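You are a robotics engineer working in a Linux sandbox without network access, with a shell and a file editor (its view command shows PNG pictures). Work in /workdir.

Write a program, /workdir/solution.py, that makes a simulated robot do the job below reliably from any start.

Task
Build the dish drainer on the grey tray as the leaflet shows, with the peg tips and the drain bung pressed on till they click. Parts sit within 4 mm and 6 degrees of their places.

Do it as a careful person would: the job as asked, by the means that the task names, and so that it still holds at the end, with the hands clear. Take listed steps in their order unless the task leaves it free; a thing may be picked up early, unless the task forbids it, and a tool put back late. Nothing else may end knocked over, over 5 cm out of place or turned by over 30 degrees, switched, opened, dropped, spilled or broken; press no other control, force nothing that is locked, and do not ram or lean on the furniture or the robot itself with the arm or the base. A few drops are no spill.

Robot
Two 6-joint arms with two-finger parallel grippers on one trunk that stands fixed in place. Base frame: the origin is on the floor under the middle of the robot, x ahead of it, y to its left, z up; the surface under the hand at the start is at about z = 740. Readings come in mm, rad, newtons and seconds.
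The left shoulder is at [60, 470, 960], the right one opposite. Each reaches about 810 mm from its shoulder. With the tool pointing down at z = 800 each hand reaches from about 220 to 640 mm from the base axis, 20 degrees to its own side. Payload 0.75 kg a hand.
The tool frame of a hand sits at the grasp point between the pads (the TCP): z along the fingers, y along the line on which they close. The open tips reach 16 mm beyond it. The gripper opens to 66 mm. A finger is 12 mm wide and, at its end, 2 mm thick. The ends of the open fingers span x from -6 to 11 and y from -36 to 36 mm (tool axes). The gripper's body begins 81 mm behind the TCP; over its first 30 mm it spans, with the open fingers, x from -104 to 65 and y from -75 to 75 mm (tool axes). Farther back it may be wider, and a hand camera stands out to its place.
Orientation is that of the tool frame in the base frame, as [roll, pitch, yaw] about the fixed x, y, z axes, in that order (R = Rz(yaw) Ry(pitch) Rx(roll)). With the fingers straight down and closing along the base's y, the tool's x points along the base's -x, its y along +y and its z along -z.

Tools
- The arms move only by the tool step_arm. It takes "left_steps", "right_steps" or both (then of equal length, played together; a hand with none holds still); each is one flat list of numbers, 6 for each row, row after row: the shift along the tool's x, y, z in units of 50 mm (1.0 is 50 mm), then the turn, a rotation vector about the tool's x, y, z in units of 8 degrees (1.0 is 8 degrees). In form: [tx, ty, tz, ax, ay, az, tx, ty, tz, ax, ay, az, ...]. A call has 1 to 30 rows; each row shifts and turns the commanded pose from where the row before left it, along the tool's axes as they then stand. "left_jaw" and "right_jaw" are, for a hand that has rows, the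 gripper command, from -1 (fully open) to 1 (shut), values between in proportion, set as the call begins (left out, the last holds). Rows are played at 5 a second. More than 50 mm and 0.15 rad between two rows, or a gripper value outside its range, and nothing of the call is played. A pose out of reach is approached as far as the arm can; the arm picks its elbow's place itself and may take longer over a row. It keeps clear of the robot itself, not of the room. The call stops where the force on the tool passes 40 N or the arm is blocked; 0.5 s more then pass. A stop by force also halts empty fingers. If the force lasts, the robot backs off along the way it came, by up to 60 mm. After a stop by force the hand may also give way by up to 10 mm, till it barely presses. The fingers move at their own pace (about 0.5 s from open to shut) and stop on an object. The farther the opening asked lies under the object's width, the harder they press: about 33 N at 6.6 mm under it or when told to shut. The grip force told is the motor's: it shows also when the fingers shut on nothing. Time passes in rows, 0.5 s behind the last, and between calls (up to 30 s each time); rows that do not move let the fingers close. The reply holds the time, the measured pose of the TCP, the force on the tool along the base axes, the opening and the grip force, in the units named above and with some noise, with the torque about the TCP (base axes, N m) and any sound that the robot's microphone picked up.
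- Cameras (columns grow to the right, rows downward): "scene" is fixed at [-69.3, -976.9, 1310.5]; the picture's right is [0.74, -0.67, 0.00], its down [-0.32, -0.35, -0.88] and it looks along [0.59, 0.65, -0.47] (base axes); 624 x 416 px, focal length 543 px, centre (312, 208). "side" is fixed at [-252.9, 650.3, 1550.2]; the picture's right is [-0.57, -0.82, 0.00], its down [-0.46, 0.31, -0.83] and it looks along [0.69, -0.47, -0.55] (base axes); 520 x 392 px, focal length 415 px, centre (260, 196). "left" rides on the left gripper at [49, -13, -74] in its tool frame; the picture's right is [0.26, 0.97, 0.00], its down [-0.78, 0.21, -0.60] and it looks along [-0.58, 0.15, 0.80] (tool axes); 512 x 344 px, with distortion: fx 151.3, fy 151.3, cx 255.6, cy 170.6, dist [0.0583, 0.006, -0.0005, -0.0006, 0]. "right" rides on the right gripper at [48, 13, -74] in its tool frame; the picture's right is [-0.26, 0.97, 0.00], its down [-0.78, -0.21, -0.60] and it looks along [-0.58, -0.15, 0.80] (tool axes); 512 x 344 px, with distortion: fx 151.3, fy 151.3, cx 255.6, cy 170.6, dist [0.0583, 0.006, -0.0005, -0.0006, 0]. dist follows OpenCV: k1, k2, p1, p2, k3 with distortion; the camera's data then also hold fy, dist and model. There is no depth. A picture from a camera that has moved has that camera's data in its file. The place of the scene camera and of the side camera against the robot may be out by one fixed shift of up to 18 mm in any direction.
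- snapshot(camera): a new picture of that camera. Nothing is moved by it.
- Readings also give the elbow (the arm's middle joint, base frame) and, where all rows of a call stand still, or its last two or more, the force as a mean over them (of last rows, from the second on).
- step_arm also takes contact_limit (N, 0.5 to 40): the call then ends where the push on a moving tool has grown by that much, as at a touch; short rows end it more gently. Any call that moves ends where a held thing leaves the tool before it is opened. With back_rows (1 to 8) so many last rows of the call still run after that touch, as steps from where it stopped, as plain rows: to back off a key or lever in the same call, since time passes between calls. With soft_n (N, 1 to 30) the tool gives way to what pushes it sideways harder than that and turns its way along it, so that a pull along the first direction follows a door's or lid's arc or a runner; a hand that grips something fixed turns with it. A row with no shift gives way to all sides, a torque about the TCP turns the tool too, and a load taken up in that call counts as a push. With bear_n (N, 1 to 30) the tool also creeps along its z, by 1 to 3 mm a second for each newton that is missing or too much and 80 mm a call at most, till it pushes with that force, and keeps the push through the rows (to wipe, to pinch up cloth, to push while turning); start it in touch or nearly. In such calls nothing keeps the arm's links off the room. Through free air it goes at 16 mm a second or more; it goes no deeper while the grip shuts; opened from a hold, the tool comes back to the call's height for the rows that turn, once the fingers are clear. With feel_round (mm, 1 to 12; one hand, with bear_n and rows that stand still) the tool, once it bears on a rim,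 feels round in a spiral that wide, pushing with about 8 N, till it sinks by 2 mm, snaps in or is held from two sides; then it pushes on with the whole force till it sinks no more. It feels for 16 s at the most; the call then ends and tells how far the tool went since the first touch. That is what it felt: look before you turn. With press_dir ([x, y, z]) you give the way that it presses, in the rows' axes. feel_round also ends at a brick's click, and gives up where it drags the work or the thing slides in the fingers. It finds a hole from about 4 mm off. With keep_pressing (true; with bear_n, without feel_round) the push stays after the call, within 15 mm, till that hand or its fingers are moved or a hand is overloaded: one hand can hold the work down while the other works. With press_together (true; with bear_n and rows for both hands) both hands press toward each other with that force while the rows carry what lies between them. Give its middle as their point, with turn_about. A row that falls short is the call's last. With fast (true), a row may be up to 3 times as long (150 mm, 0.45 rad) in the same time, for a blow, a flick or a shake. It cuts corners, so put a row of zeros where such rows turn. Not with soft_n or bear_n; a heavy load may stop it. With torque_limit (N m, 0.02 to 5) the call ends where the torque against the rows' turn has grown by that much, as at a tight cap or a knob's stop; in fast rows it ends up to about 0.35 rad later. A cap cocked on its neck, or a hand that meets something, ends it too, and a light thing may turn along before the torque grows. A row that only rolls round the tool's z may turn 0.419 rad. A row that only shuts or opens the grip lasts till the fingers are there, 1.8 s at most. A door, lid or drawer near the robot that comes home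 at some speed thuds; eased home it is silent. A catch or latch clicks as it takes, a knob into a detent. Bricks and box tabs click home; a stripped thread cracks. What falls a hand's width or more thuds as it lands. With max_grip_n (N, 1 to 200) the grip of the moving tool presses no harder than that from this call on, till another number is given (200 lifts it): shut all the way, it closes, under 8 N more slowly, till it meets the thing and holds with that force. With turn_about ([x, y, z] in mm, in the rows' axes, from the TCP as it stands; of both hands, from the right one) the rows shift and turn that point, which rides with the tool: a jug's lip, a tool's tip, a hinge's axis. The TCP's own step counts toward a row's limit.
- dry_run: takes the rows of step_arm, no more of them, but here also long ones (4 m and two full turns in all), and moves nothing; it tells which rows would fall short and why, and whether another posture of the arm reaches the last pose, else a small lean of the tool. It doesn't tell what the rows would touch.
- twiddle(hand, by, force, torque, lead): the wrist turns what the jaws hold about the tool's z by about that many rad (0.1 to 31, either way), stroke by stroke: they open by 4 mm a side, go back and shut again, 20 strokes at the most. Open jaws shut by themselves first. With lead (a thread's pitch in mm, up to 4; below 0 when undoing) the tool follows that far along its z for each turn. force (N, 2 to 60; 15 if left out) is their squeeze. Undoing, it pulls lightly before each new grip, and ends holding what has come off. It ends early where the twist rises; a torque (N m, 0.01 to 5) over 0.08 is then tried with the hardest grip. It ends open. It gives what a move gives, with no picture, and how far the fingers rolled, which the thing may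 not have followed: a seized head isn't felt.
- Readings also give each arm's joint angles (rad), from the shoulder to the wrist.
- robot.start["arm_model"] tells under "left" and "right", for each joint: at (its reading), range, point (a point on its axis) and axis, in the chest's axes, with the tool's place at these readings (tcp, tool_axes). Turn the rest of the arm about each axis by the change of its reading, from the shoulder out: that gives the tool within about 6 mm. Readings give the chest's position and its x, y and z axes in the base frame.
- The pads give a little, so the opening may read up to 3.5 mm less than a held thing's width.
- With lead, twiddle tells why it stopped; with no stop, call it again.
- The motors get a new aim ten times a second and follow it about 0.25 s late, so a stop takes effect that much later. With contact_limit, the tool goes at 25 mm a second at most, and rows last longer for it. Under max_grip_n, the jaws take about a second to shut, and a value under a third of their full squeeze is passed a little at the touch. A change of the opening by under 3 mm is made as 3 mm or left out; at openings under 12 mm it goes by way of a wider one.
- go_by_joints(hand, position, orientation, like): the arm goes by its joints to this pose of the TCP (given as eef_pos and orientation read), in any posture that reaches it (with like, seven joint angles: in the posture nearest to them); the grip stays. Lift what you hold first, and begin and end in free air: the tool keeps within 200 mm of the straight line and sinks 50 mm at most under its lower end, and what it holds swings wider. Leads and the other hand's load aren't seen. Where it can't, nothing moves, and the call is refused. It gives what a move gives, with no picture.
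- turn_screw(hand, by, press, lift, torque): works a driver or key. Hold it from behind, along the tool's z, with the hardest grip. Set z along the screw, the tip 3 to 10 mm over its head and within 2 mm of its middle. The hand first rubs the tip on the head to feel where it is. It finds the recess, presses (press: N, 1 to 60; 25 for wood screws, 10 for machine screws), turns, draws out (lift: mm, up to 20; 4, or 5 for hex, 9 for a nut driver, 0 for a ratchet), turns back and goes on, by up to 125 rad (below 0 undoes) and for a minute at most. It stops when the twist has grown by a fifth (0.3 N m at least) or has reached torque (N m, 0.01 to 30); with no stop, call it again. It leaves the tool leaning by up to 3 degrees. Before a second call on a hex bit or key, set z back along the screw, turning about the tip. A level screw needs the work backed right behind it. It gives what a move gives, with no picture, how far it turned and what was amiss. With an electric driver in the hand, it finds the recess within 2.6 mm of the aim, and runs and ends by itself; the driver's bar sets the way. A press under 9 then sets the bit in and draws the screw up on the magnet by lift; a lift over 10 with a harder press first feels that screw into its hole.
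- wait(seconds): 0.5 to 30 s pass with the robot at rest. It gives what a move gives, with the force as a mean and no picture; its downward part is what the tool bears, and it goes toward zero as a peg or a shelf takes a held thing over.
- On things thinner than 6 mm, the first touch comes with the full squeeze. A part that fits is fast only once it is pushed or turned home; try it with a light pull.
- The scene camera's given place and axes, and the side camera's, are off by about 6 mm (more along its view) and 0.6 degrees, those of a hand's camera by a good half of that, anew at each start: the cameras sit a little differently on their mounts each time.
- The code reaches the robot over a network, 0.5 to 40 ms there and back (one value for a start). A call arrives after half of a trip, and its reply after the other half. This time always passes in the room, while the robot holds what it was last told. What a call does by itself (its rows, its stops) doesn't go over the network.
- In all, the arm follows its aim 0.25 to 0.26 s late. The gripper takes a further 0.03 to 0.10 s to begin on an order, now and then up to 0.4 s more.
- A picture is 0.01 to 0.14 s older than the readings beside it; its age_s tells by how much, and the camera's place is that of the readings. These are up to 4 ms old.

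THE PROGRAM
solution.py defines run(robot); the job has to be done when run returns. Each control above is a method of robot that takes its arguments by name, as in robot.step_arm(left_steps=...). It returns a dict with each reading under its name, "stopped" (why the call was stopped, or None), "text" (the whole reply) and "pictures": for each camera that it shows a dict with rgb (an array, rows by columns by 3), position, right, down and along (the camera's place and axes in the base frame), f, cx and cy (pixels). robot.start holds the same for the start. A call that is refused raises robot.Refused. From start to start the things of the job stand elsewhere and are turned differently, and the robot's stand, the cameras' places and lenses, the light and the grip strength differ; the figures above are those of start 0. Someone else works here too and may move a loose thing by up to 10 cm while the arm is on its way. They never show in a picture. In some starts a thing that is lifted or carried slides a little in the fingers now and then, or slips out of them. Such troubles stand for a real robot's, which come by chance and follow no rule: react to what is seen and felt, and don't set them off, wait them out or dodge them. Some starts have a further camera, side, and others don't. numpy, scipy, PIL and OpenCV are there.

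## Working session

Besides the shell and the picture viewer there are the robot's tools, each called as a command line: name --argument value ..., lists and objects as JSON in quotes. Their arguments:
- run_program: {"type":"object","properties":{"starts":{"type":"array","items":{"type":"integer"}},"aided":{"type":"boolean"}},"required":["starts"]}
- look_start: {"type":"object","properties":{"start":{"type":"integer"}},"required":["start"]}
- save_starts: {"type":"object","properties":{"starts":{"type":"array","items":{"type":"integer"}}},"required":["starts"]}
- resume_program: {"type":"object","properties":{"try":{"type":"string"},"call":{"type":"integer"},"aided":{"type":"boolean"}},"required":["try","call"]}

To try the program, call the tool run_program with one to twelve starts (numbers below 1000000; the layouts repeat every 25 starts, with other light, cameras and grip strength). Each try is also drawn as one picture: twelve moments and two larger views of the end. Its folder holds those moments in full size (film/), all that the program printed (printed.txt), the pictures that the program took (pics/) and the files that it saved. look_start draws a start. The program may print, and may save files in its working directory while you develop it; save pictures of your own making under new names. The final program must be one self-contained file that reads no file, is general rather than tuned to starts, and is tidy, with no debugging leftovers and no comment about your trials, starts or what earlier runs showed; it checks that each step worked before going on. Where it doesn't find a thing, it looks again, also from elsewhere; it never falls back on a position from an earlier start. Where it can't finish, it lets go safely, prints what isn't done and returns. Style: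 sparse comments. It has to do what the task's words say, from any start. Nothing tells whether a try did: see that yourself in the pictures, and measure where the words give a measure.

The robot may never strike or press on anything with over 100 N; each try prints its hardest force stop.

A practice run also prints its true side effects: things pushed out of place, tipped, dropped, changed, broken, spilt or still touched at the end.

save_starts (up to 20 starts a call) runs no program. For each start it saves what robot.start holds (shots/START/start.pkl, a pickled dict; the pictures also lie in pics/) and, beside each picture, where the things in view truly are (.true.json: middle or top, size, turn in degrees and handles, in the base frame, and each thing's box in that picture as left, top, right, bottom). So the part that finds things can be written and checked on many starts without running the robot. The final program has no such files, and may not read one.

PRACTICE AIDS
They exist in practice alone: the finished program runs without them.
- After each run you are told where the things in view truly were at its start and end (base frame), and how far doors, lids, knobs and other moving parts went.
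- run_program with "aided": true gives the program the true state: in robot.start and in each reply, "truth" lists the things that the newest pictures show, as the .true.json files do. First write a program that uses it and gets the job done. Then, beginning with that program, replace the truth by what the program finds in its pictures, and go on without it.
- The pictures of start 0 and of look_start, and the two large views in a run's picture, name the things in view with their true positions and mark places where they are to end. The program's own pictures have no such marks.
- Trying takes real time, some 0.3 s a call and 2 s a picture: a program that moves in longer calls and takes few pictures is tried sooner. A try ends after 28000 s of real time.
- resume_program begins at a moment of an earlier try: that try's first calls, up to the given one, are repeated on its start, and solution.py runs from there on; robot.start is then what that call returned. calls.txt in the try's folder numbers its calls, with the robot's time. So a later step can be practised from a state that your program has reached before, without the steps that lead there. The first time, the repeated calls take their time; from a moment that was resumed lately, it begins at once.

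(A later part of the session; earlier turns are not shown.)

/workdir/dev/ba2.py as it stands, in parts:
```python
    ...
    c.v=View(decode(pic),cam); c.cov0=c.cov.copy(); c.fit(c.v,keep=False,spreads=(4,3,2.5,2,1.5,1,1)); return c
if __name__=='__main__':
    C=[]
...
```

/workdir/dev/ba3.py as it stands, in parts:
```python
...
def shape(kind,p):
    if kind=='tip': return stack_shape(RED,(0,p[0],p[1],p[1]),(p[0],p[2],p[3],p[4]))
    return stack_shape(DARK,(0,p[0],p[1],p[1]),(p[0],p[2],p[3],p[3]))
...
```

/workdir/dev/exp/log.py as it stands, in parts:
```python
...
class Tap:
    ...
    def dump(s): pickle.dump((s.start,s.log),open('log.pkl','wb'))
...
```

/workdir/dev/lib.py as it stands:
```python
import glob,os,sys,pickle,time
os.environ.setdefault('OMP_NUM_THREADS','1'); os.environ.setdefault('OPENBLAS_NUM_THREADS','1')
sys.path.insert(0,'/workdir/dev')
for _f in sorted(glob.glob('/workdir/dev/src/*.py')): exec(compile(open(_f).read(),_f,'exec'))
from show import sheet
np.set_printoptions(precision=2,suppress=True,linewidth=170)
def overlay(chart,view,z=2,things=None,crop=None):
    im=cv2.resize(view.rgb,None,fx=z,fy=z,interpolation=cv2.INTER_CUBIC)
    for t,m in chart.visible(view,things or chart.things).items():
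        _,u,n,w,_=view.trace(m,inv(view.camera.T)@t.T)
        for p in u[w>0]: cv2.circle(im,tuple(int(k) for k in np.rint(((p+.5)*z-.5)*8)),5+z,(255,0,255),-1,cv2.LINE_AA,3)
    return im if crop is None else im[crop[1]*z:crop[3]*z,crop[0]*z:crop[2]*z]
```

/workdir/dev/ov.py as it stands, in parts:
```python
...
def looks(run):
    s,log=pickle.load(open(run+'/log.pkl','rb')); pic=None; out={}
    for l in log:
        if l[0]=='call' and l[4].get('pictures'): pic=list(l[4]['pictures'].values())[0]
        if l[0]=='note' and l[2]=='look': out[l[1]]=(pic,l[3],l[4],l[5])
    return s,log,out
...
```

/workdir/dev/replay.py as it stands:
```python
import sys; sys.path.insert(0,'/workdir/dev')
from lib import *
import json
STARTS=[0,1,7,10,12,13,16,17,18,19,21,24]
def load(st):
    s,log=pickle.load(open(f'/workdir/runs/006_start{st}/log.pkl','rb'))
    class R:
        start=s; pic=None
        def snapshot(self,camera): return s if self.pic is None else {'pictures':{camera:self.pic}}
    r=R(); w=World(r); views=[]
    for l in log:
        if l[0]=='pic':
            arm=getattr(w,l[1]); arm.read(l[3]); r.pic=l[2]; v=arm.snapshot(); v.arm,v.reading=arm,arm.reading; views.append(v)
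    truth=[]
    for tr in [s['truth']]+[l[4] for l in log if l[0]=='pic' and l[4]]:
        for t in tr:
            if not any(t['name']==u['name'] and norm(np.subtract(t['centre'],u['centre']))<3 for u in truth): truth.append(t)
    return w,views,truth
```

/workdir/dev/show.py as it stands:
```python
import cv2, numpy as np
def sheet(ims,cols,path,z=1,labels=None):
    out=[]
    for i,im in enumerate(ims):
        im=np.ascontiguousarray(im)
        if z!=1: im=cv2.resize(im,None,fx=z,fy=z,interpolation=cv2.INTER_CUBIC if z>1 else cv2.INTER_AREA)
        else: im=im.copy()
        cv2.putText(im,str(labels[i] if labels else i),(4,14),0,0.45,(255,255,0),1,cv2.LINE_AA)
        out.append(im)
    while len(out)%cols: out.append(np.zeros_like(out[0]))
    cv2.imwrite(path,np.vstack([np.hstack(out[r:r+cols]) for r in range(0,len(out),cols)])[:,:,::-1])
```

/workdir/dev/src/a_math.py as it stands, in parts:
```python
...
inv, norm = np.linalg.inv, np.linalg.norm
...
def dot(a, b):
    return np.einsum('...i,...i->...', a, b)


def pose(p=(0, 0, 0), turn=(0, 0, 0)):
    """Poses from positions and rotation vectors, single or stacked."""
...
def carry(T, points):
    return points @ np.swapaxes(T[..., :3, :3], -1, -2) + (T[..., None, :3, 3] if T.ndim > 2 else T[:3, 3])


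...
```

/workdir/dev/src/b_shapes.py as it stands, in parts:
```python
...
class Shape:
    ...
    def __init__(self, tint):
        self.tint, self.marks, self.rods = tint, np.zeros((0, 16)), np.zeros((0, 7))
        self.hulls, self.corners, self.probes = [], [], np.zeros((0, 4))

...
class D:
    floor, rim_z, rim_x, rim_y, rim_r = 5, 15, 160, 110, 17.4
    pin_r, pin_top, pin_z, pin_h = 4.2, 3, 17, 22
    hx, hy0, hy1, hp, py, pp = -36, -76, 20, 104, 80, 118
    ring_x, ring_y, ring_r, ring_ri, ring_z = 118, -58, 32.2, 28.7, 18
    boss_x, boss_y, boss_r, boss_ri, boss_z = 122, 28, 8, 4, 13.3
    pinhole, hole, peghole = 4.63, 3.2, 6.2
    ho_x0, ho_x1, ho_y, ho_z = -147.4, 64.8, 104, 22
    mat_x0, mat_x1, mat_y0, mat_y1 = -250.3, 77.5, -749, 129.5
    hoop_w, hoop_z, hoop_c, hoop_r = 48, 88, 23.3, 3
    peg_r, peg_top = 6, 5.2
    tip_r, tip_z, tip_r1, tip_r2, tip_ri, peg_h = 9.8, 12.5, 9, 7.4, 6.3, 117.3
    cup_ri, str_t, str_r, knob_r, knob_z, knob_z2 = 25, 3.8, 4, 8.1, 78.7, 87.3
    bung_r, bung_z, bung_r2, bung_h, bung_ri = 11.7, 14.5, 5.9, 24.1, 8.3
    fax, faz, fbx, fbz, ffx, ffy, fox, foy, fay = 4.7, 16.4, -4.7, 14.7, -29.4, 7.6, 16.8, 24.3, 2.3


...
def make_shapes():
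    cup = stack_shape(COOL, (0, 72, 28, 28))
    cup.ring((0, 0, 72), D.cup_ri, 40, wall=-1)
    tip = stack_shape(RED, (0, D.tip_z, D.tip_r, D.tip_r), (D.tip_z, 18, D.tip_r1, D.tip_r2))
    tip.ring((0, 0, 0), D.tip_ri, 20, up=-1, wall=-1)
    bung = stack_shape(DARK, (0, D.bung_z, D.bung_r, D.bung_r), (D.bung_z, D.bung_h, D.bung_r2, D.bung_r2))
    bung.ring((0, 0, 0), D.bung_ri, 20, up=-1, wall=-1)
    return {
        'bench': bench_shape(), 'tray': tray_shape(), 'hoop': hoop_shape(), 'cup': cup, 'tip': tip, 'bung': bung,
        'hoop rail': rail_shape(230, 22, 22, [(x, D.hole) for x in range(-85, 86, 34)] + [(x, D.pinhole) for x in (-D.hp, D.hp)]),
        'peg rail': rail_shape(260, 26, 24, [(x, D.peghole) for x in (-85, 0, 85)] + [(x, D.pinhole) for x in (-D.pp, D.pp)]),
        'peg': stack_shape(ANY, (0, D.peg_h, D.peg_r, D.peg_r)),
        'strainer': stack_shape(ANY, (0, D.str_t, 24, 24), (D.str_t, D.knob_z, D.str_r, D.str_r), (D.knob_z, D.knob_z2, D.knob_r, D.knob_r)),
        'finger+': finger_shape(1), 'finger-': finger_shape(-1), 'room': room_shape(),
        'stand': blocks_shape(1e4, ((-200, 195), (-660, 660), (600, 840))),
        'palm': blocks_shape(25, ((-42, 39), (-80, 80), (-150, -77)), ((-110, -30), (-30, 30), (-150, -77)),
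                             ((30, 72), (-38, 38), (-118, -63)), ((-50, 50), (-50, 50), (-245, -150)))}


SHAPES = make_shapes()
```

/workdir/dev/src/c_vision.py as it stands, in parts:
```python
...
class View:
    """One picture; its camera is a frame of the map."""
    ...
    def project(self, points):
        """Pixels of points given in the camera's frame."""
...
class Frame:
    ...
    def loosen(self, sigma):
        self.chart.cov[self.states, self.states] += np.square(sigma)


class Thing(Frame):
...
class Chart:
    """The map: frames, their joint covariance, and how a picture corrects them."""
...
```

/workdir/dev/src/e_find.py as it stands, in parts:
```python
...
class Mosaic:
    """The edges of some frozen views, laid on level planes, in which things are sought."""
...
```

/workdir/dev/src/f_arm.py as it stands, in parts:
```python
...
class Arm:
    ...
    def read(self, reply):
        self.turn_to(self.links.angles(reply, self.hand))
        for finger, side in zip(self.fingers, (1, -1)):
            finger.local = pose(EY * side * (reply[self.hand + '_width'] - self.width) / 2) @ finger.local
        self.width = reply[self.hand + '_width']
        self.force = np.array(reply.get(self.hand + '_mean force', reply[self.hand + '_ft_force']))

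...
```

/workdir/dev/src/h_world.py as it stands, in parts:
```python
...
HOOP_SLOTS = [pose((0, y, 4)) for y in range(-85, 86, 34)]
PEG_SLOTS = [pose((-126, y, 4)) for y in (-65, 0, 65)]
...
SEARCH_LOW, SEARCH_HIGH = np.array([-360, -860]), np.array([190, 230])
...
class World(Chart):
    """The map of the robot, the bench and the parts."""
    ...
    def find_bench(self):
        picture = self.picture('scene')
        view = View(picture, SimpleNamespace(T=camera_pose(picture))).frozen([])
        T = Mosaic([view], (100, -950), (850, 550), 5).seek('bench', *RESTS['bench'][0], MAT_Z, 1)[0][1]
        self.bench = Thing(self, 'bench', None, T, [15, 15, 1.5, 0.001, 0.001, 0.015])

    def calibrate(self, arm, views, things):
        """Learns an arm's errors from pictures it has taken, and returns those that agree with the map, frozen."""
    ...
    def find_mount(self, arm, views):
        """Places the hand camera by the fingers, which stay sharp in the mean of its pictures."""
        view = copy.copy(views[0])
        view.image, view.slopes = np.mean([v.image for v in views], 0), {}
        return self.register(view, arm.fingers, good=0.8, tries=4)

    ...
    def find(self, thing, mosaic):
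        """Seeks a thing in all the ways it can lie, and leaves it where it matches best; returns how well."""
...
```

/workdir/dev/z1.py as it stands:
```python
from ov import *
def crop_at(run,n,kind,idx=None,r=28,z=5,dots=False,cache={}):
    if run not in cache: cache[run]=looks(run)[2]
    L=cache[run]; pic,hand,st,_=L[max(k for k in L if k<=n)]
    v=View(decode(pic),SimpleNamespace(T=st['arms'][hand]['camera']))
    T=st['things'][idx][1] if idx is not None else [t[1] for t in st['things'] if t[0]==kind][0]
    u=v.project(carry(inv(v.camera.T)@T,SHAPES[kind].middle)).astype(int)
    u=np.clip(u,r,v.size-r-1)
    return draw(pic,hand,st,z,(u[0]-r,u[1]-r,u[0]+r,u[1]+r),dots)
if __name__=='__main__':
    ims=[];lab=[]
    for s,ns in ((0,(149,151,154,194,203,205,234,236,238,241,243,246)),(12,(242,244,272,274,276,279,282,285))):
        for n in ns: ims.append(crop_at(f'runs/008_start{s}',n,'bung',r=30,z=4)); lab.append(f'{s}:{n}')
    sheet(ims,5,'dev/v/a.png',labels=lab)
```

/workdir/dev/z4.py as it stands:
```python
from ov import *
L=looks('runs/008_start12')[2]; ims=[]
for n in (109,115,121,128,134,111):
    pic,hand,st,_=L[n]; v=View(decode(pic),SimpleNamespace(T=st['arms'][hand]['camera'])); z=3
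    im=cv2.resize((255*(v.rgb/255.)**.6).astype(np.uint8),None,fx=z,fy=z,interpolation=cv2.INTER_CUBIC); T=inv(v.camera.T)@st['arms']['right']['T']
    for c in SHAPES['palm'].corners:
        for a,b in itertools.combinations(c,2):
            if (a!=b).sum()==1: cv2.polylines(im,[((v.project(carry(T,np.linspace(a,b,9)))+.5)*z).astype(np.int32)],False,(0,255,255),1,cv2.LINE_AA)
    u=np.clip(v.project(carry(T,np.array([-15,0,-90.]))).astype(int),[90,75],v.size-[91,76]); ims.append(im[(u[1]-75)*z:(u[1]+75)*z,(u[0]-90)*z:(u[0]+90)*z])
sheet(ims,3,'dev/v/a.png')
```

View /workdir/dev/v/a.png

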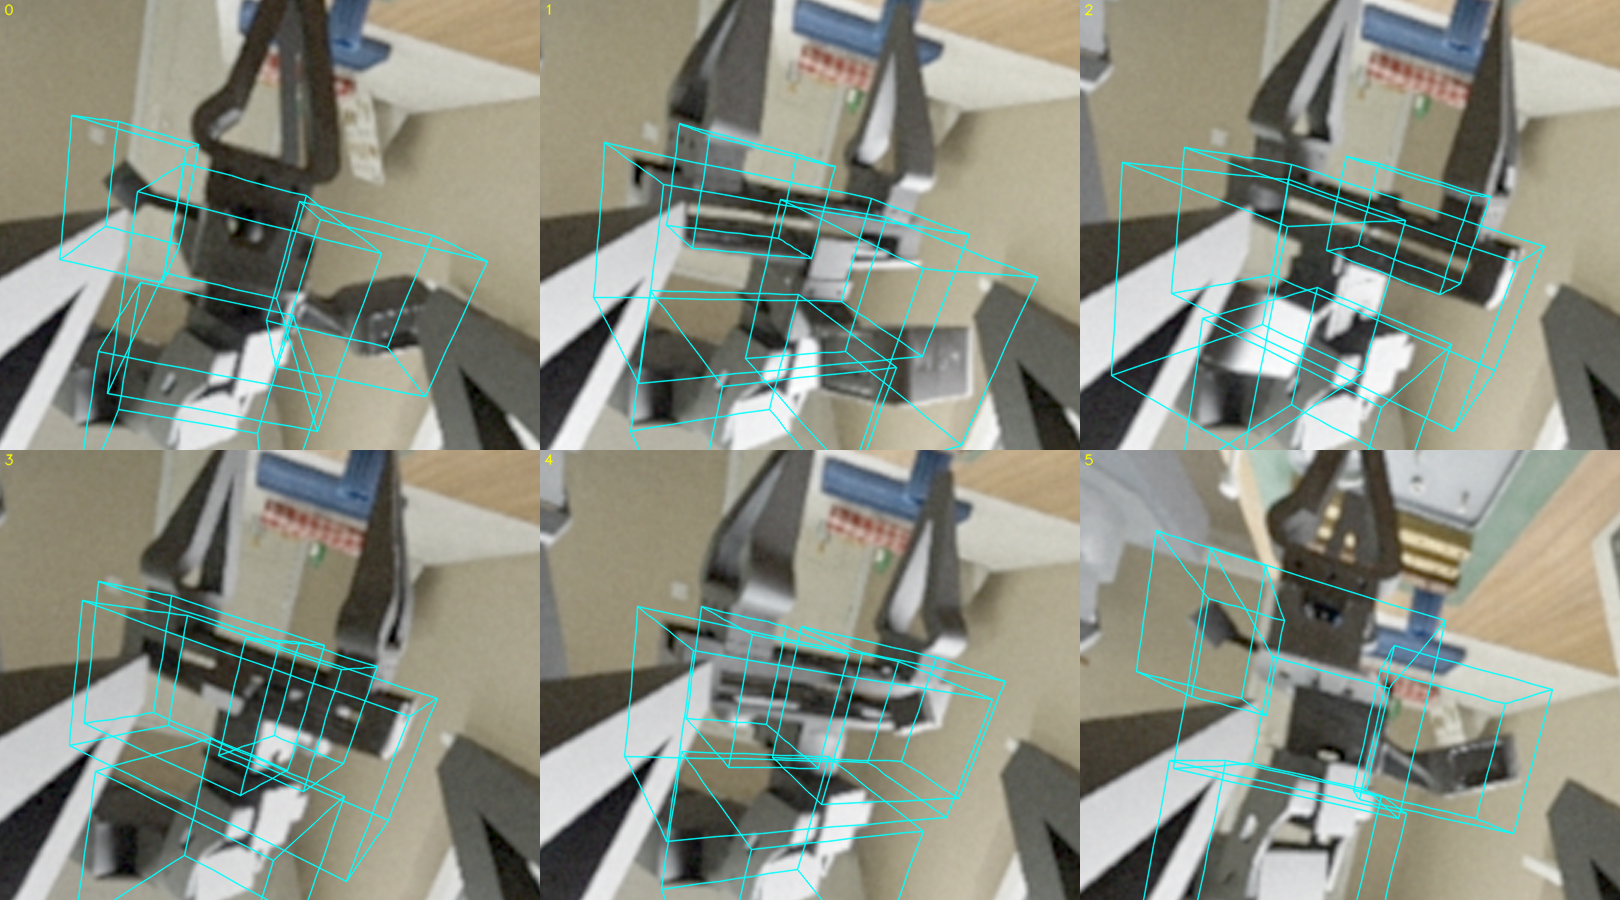

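```bash
cd /workdir && python - <<'E'
p='dev/src/b_shapes.py'; s=open(p).read()
s=s.replace("tip_r, tip_z, tip_r1, tip_r2, tip_ri, peg_h = 9.8, 12.5, 9, 7.4, 6.3, 117.3","tip_r, tip_z, tip_r1, tip_r2, tip_ri, peg_h = 10, 11.4, 10, 8, 6.3, 117.3")
s=s.replace("(D.tip_z, 18, D.tip_r1, D.tip_r2)","(D.tip_z, 16, D.tip_r1, D.tip_r2)")
s=s.replace("bung_r, bung_z, bung_r2, bung_h, bung_ri = 11.7, 14.5, 5.9, 24.1, 8.3","bung_r, bung_z, bung_r2, bung_h, bung_ri = 12, 11, 5.9, 21.2, 8.3")
s=s.replace("25, 3.8, 4, 8.1, 78.7, 87.3","25, 4, 3.9, 8.1, 78.7, 87.6")
s=s.replace("""((-42, 39), (-80, 80), (-150, -77)), ((-110, -30), (-30, 30), (-150, -77)),
                             ((30, 72), (-38, 38), (-118, -63)), ((-50, 50), (-50, 50), (-245, -150)))""","""((-36, 27), (-78, 78), (-120, -79)), ((-110, -30), (-28, 28), (-160, -100)),
                             ((20, 68), (-32, 32), (-100, -65)), ((-42, 42), (-45, 45), (-245, -120)))""")
open(p,'w').write(s)
E
sed -i 's/(109,115,121,128,134,111)/(109,115,134)/' dev/z4.py; python dev/z4.py; (python dev/f3.py 0 1 7 10 12 13 > /tmp/a.txt &  python dev/f3.py 16 17 18 19 21 24 > /tmp/b.txt; wait; cat /tmp/a.txt /tmp/b.txt)
```

```text
0 F0.85 F0.83 tray 0.62 13 |hoop  0.80/0.39 s0.68 e8 t0 |hoop  0.58/0.42 s0.64 e56 t90 |peg r 0.42/0.39 s0.61 e268 t90 |cup 0.69/0.59 s0.87 e9 t0 |strai 0.51/0.32 s0.60 e9 t0 |bung 0.39/0.00 s0.64 e-1 t99 |tip 0.77/0.77 s0.66 e56 t0 |tip 0.77/0.29 s0.63 e5 t0 |tip 0.31/0.29 s0.44 e412 t0 [ 3.  5.  3. 36.]
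1 F0.84 F0.84 tray 0.54 12 |hoop  0.44/0.43 s0.67 e470 t90 |hoop  0.76/0.71 s0.54 e4 t0 |peg r 0.77/0.00 s0.70 e4 t0 |cup 0.63/0.46 s0.82 e3 t0 |strai 0.60/0.37 s0.61 e3 t0 |bung 0.28/0.28 s0.50 e-1 t93 |tip 0.68/0.66 s0.72 e3 t0 |tip 0.72/0.66 s0.56 e216 t0 |tip 0.66/0.33 s0.68 e98 t0 [ 2.  3. 10. 38.]
7 F0.82 F0.80 tray 0.63 13 |hoop  0.61/0.38 s0.63 e6 t90 |hoop  0.38/0.38 s0.58 e555 t90 |peg r 0.75/0.19 s0.73 e6 t0 |cup 0.29/0.28 s0.62 e11 t100 |strai 0.52/0.29 s0.62 e8 t0 |bung 0.52/0.26 s0.46 e-1 t3 |tip 0.74/0.72 s0.59 e97 t0 |tip 0.72/0.00 s0.62 e6 t0 |tip 0.33/0.29 s0.30 e471 t9 [ 4.  3.  4. 38.]
10 F0.78 F0.82 tray 0.54 13 |hoop  0.47/0.40 s0.53 e79 t90 |hoop  0.74/0.54 s0.50 e5 t0 |peg r 0.82/0.35 s0.67 e6 t0 |cup 0.65/0.60 s0.85 e9 t1 |strai 0.60/0.32 s0.58 e7 t0 |bung 0.37/0.00 s0.62 e-1 t19 |tip 0.67/0.23 s0.54 e2 t0 |tip 0.29/0.27 s0.40 e46 t0 |tip 0.57/0.27 s0.40 e94 t0 [ 6.  3.  3. 31.]
12 F0.80 F0.83 tray 0.71 13 |hoop  0.78/0.73 s0.73 e5 t0 |hoop  0.88/0.48 s0.68 e5 t0 |peg r 0.73/0.28 s0.75 e4 t0 |cup 0.72/0.00 s0.88 e4 t0 |strai 0.60/0.52 s0.66 e4 t0 |bung 0.49/0.24 s0.58 e-1 t1 |tip 0.69/0.66 s0.69 e204 t0 |tip 0.67/0.66 s0.62 e5 t0 |tip 0.66/0.00 s0.69 e140 t0 [ 5.  3.  5. 29.]
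13 F0.82 F0.80 tray 0.55 13 |hoop  0.28/0.24 s0.55 e103 t90 |hoop  0.81/0.47 s0.44 e4 t0 |peg r 0.77/0.59 s0.70 e5 t0 |cup 0.52/0.43 s0.85 e7 t0 |strai 0.52/0.38 s0.58 e6 t0 |bung 0.37/0.34 s0.50 e-1 t110 |tip 0.70/0.69 s0.62 e100 t0 |tip 0.69/0.56 s0.56 e63 t0 |tip 0.56/0.00 s0.60 e6 t0 [ 3.  3.  3. 32.]
16 F0.79 F0.85 tray 0.65 13 |hoop  0.34/0.33 s0.66 e30 t90 |hoop  0.42/0.31 s0.58 e183 t82 |peg r 0.75/0.32 s0.67 e7 t0 |cup 0.67/0.31 s0.68 e9 t20 |strai 0.62/0.26 s0.61 e8 t0 |bung 0.21/0.21 s0.49 e-1 t105 |tip 0.68/0.68 s0.68 e5 t0 |tip 0.68/0.23 s0.54 e286 t2 |tip 0.23/0.22 s0.52 e349 t90 [ 8.  4.  6. 35.]
17 F0.81 F0.78 tray 0.74 13 |hoop  0.91/0.83 s0.56 e10 t0 |hoop  0.83/0.59 s0.70 e10 t0 |peg r 0.76/0.38 s0.74 e11 t0 |cup 0.30/0.29 s0.65 e13 t81 |strai 0.60/0.25 s0.65 e12 t0 |bung 0.51/0.30 s0.57 e-1 t24 |tip 0.61/0.60 s0.59 e109 t0 |tip 0.60/0.58 s0.61 e100 t0 |tip 0.58/0.13 s0.64 e6 t180 [ 7.  3.  8. 37.]
18 F0.84 F0.76 tray 0.54 13 |hoop  0.69/0.60 s0.57 e6 t0 |hoop  0.73/0.27 s0.61 e6 t0 |peg r 0.76/0.41 s0.73 e6 t0 |cup 0.56/0.41 s0.86 e8 t0 |strai 0.56/0.30 s0.65 e7 t0 |bung 0.45/0.32 s0.49 e-1 t5 |tip 0.70/0.31 s0.66 e78 t0 |tip 0.66/0.40 s0.53 e6 t0 |tip 0.40/0.26 s0.47 e25 t90 [ 6.  4.  5. 35.]
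19 F0.79 F0.83 tray 0.50 12 |hoop  0.88/0.80 s0.82 e6 t0 |hoop  0.80/0.61 s0.77 e7 t0 |peg r 0.82/0.49 s0.81 e6 t0 |cup 0.66/0.00 s0.91 e6 t0 |strai 0.61/0.36 s0.69 e5 t0 |bung 0.67/0.30 s0.54 e-1 t0 |tip 0.66/0.61 s0.71 e105 t0 |tip 0.61/0.60 s0.71 e61 t0 |tip 0.60/0.00 s0.71 e7 t0 [ 5.  3. 15. 31.]
21 F0.83 F0.84 tray 0.67 13 |hoop  0.90/0.34 s0.55 e6 t0 |hoop  0.36/0.32 s0.58 e5 t73 |peg r 0.87/0.66 s0.71 e6 t0 |cup 0.65/0.30 s0.61 e8 t17 |strai 0.61/0.29 s0.54 e7 t0 |bung 0.57/0.31 s0.50 e-1 t4 |tip 0.69/0.68 s0.55 e62 t0 |tip 0.68/0.28 s0.65 e63 t0 |tip 0.65/0.28 s0.54 e1 t0 [ 1.  3.  3. 32.]
24 F0.82 F0.83 tray 0.72 13 |hoop  0.29/0.29 s0.66 e6 t90 |hoop  0.92/0.70 s0.60 e4 t0 |peg r 0.83/0.35 s0.76 e4 t0 |cup 0.69/0.31 s0.90 e4 t0 |strai 0.58/0.27 s0.67 e3 t0 |bung 0.63/0.23 s0.51 e-1 t4 |tip 0.65/0.60 s0.68 e90 t0 |tip 0.60/0.60 s0.68 e129 t0 |tip 0.60/0.30 s0.59 e6 t0 [ 3.  2.  6. 33.]
```

View /workdir/dev/v/a.png

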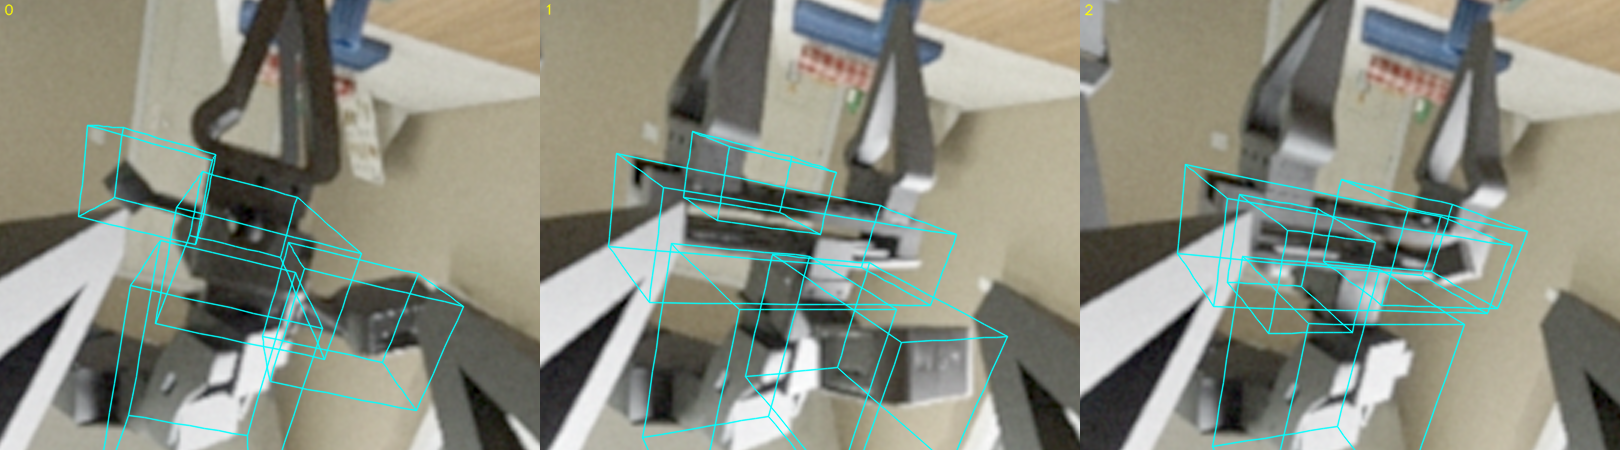

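```bash
cd /workdir && cat > dev/f4.py <<'E'
from replay import *
def prep(st):
    f=f'dev/v/prep{st}.pkl'
    w,views,truth=load(st); w.robot.pic=None; w.find_bench()
    V={a:[v for v in views if v.arm is a] for a in w.arms}
    for a in w.arms: w.find_mount(a,V[a])
    fr=sum([w.calibrate(a,V[a],[w.bench]) for a in w.arms[::-1]],[]); c=w.bench.T[:2,3]
    w.tray=Thing(w,'tray',None,pose(),[1]*6); w.find(w.tray,Mosaic(fr,c+SEARCH_LOW,c+SEARCH_HIGH,4)); w.tray.loosen([2,2,0,0,0,.01])
    for kind,slots in (('hoop',HOOP_SLOTS),('peg',PEG_SLOTS)):
        for T in slots: Thing(w,kind,w.bench,T,[.5,.5,.2,.01,.01,.005])
    fr=sum([w.calibrate(a,V[a],[t for t in w.things if t.margin<0]) for a in w.arms[::-1]],[])
    pickle.dump((w.bench.T,w.tray.T,[(dict(rgb=v.rgb,f=v.focal[0],fy=v.focal[1],cx=v.centre[0],cy=v.centre[1],dist=v.lens),v.camera.T,[(k,b.T) for k,b in zip(('finger+','finger-'),v.blockers)]) for v in fr],truth),open(f,'wb'))
if __name__=='__main__':
    for st in map(int,sys.argv[1:]): prep(st)
E
cat > dev/f5.py <<'E'
from lib import *
STARTS=[0,1,7,10,12,13,16,17,18,19,21,24]
NAME={'drainer tray':'tray','plate hoop':'hoop','glass peg':'peg','cutlery cup':'cup','lift out strainer':'strainer','peg tip':'tip'}
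def frozen(st):
    B,T,V,truth=pickle.load(open(f'dev/v/prep{st}.pkl','rb')); w=World.__new__(World); Chart.__init__(w)
    w.bench=Thing(w,'bench',None,B,[.1]*3+[1e-4]*3); w.tray=Thing(w,'tray',None,T,[.1]*3+[1e-4]*3)
    for kind,slots in (('hoop',HOOP_SLOTS),('peg',PEG_SLOTS)):
        for S in slots: Thing(w,kind,w.bench,S,[.1]*3+[1e-4]*3)
    return w,[View(p,SimpleNamespace(T=C)).frozen([SimpleNamespace(T=F,shape=SHAPES[k],margin=1.5) for k,F in Fs]) for p,C,Fs in V],truth
def top(w,views,cell=1.5,z=12):
    c=w.bench.T[:2,3]; g=np.moveaxis(np.mgrid[c[0]+190:c[0]-380:-cell,c[1]+230:c[1]-860:-cell],0,-1); P=np.dstack([g,np.full(g.shape[:2],w.bench.T[2,3]+z)]); best=np.zeros(g.shape[:2]); im=np.zeros(g.shape[:2]+(3,),np.uint8)
    for v in views:
        s=carry(inv(v.camera.T),P); u=v.project(s).astype(np.float32); q=cv2.remap(v.clear,u,None,0)*(s[...,2]>20)*(v.camera.T[2,3]-760)/dot(s,s); m=q>best; im[m]=cv2.remap(v.rgb,u,None,1)[m]; best=np.maximum(best,q)
    for t in w.things[11:]:
        p=carry(t.T,t.shape.marks[::3,:3]); 
        for a in p: cv2.circle(im,(int((c[1]+230-a[1])/cell),int((c[0]+190-a[0])/cell)),0,(255,0,255))
    return im
if __name__=='__main__':
    sheet([top(*frozen(st)[:2],cell=2) for st in STARTS],3,'dev/v/a.png',labels=STARTS)
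E
(python dev/f4.py 0 1 7 10 12 13 &  python dev/f4.py 16 17 18 19 21 24; wait); python dev/f5.py
```

```text
(no output)
```

View /workdir/dev/v/a.png

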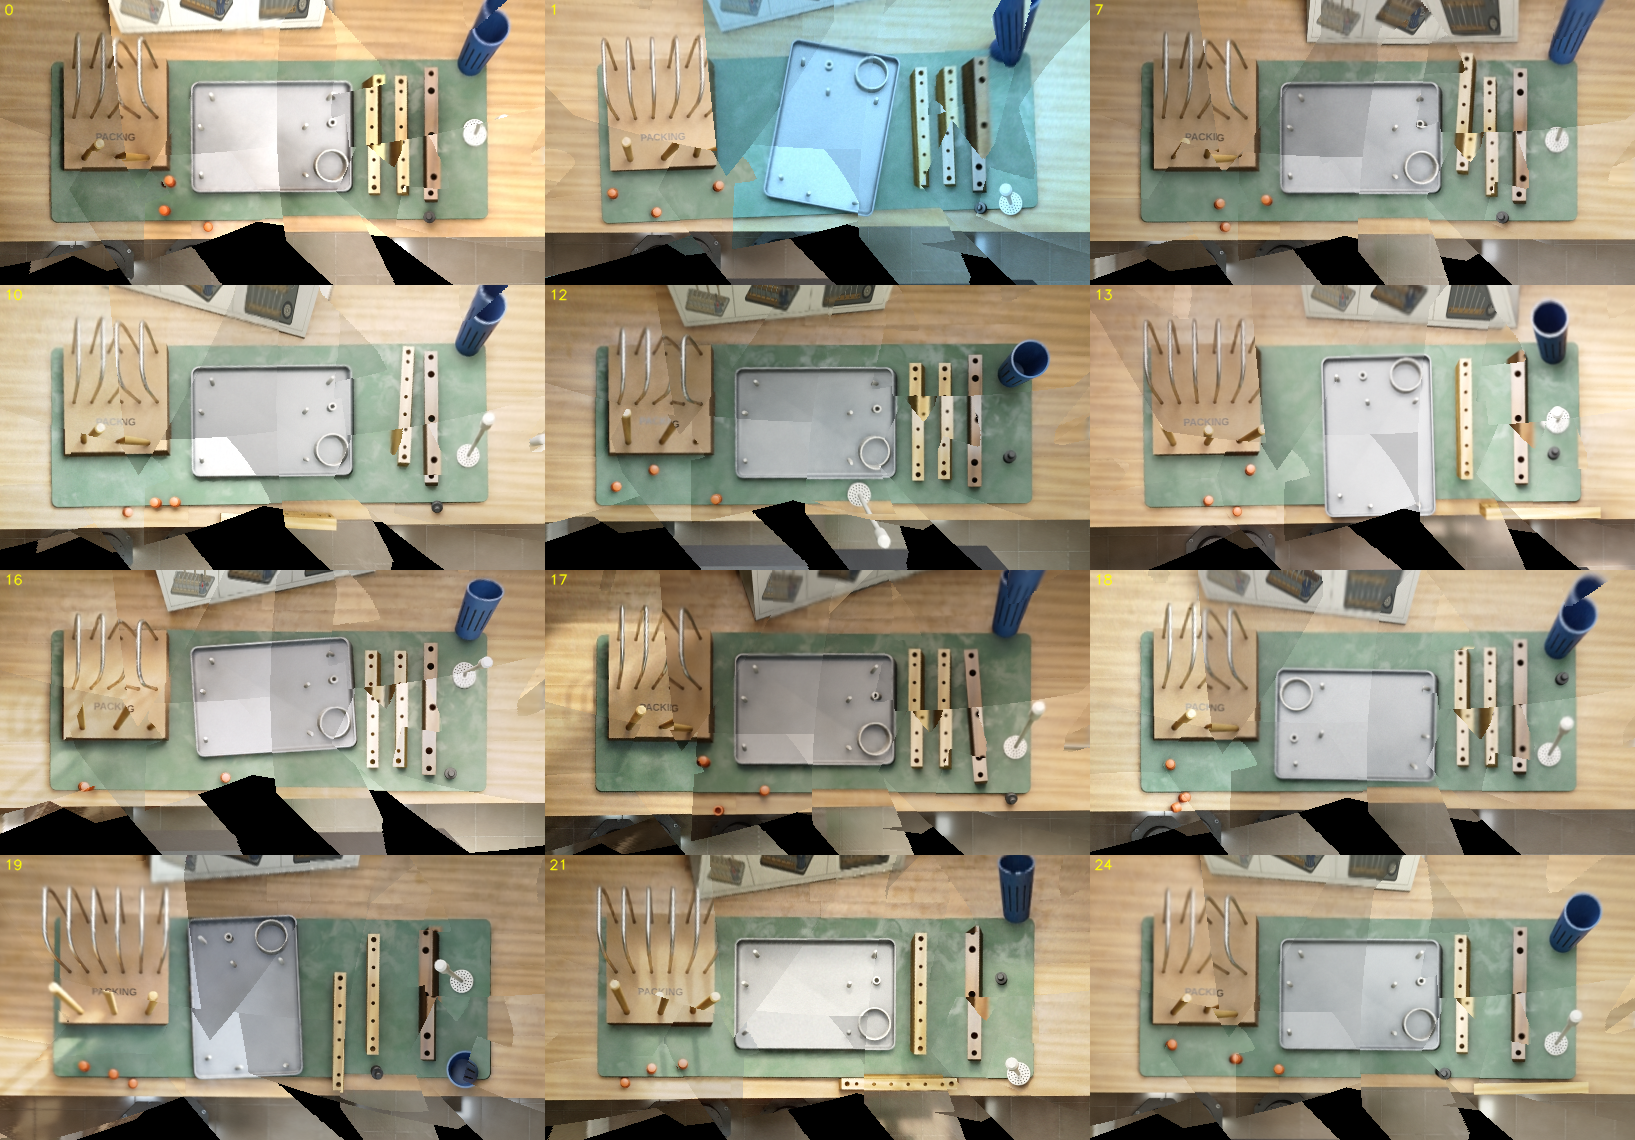

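```bash
cd /workdir && cat > dev/z5.py <<'E'
from f5 import *
ims=[];lab=[]
for st in (10,13,24):
    w,V,truth=frozen(st); t=[t for t in truth if t['name']=='hoop rail' and t['tilt']>45][0]; print(st,t['centre'],t['yaw'],t['tilt'],w.bench.T[:3,3])
    out=[]
    for v in V:
        s=carry(inv(v.camera.T),np.array(t['centre'],float)); u=v.project(s).astype(int)
        if s[2]>30 and (u>3).all() and (u<v.size-3).all():
            u=np.clip(u,70,v.size-71); out.append((norm(s),v.rgb[u[1]-70:u[1]+70,u[0]-70:u[0]+70],(v.camera.T[:3,3]-t['centre']).round()))
    out.sort(key=lambda o:o[0])
    for o in out[:3]: ims.append(o[1]); lab.append(f'{st} {o[2]}')
sheet(ims,3,'dev/v/a.png',z=2.5,labels=lab)
E
python dev/z5.py
```

```text
10 [276.0, -279.0, 751.0] 87.0 90 [561.06  47.13 749.32]
13 [281.0, -523.0, 751.0] -90.0 90 [550.67 154.37 751.47]
24 [277.0, -604.0, 751.0] -89.0 90 [554.93  45.91 750.47]
```

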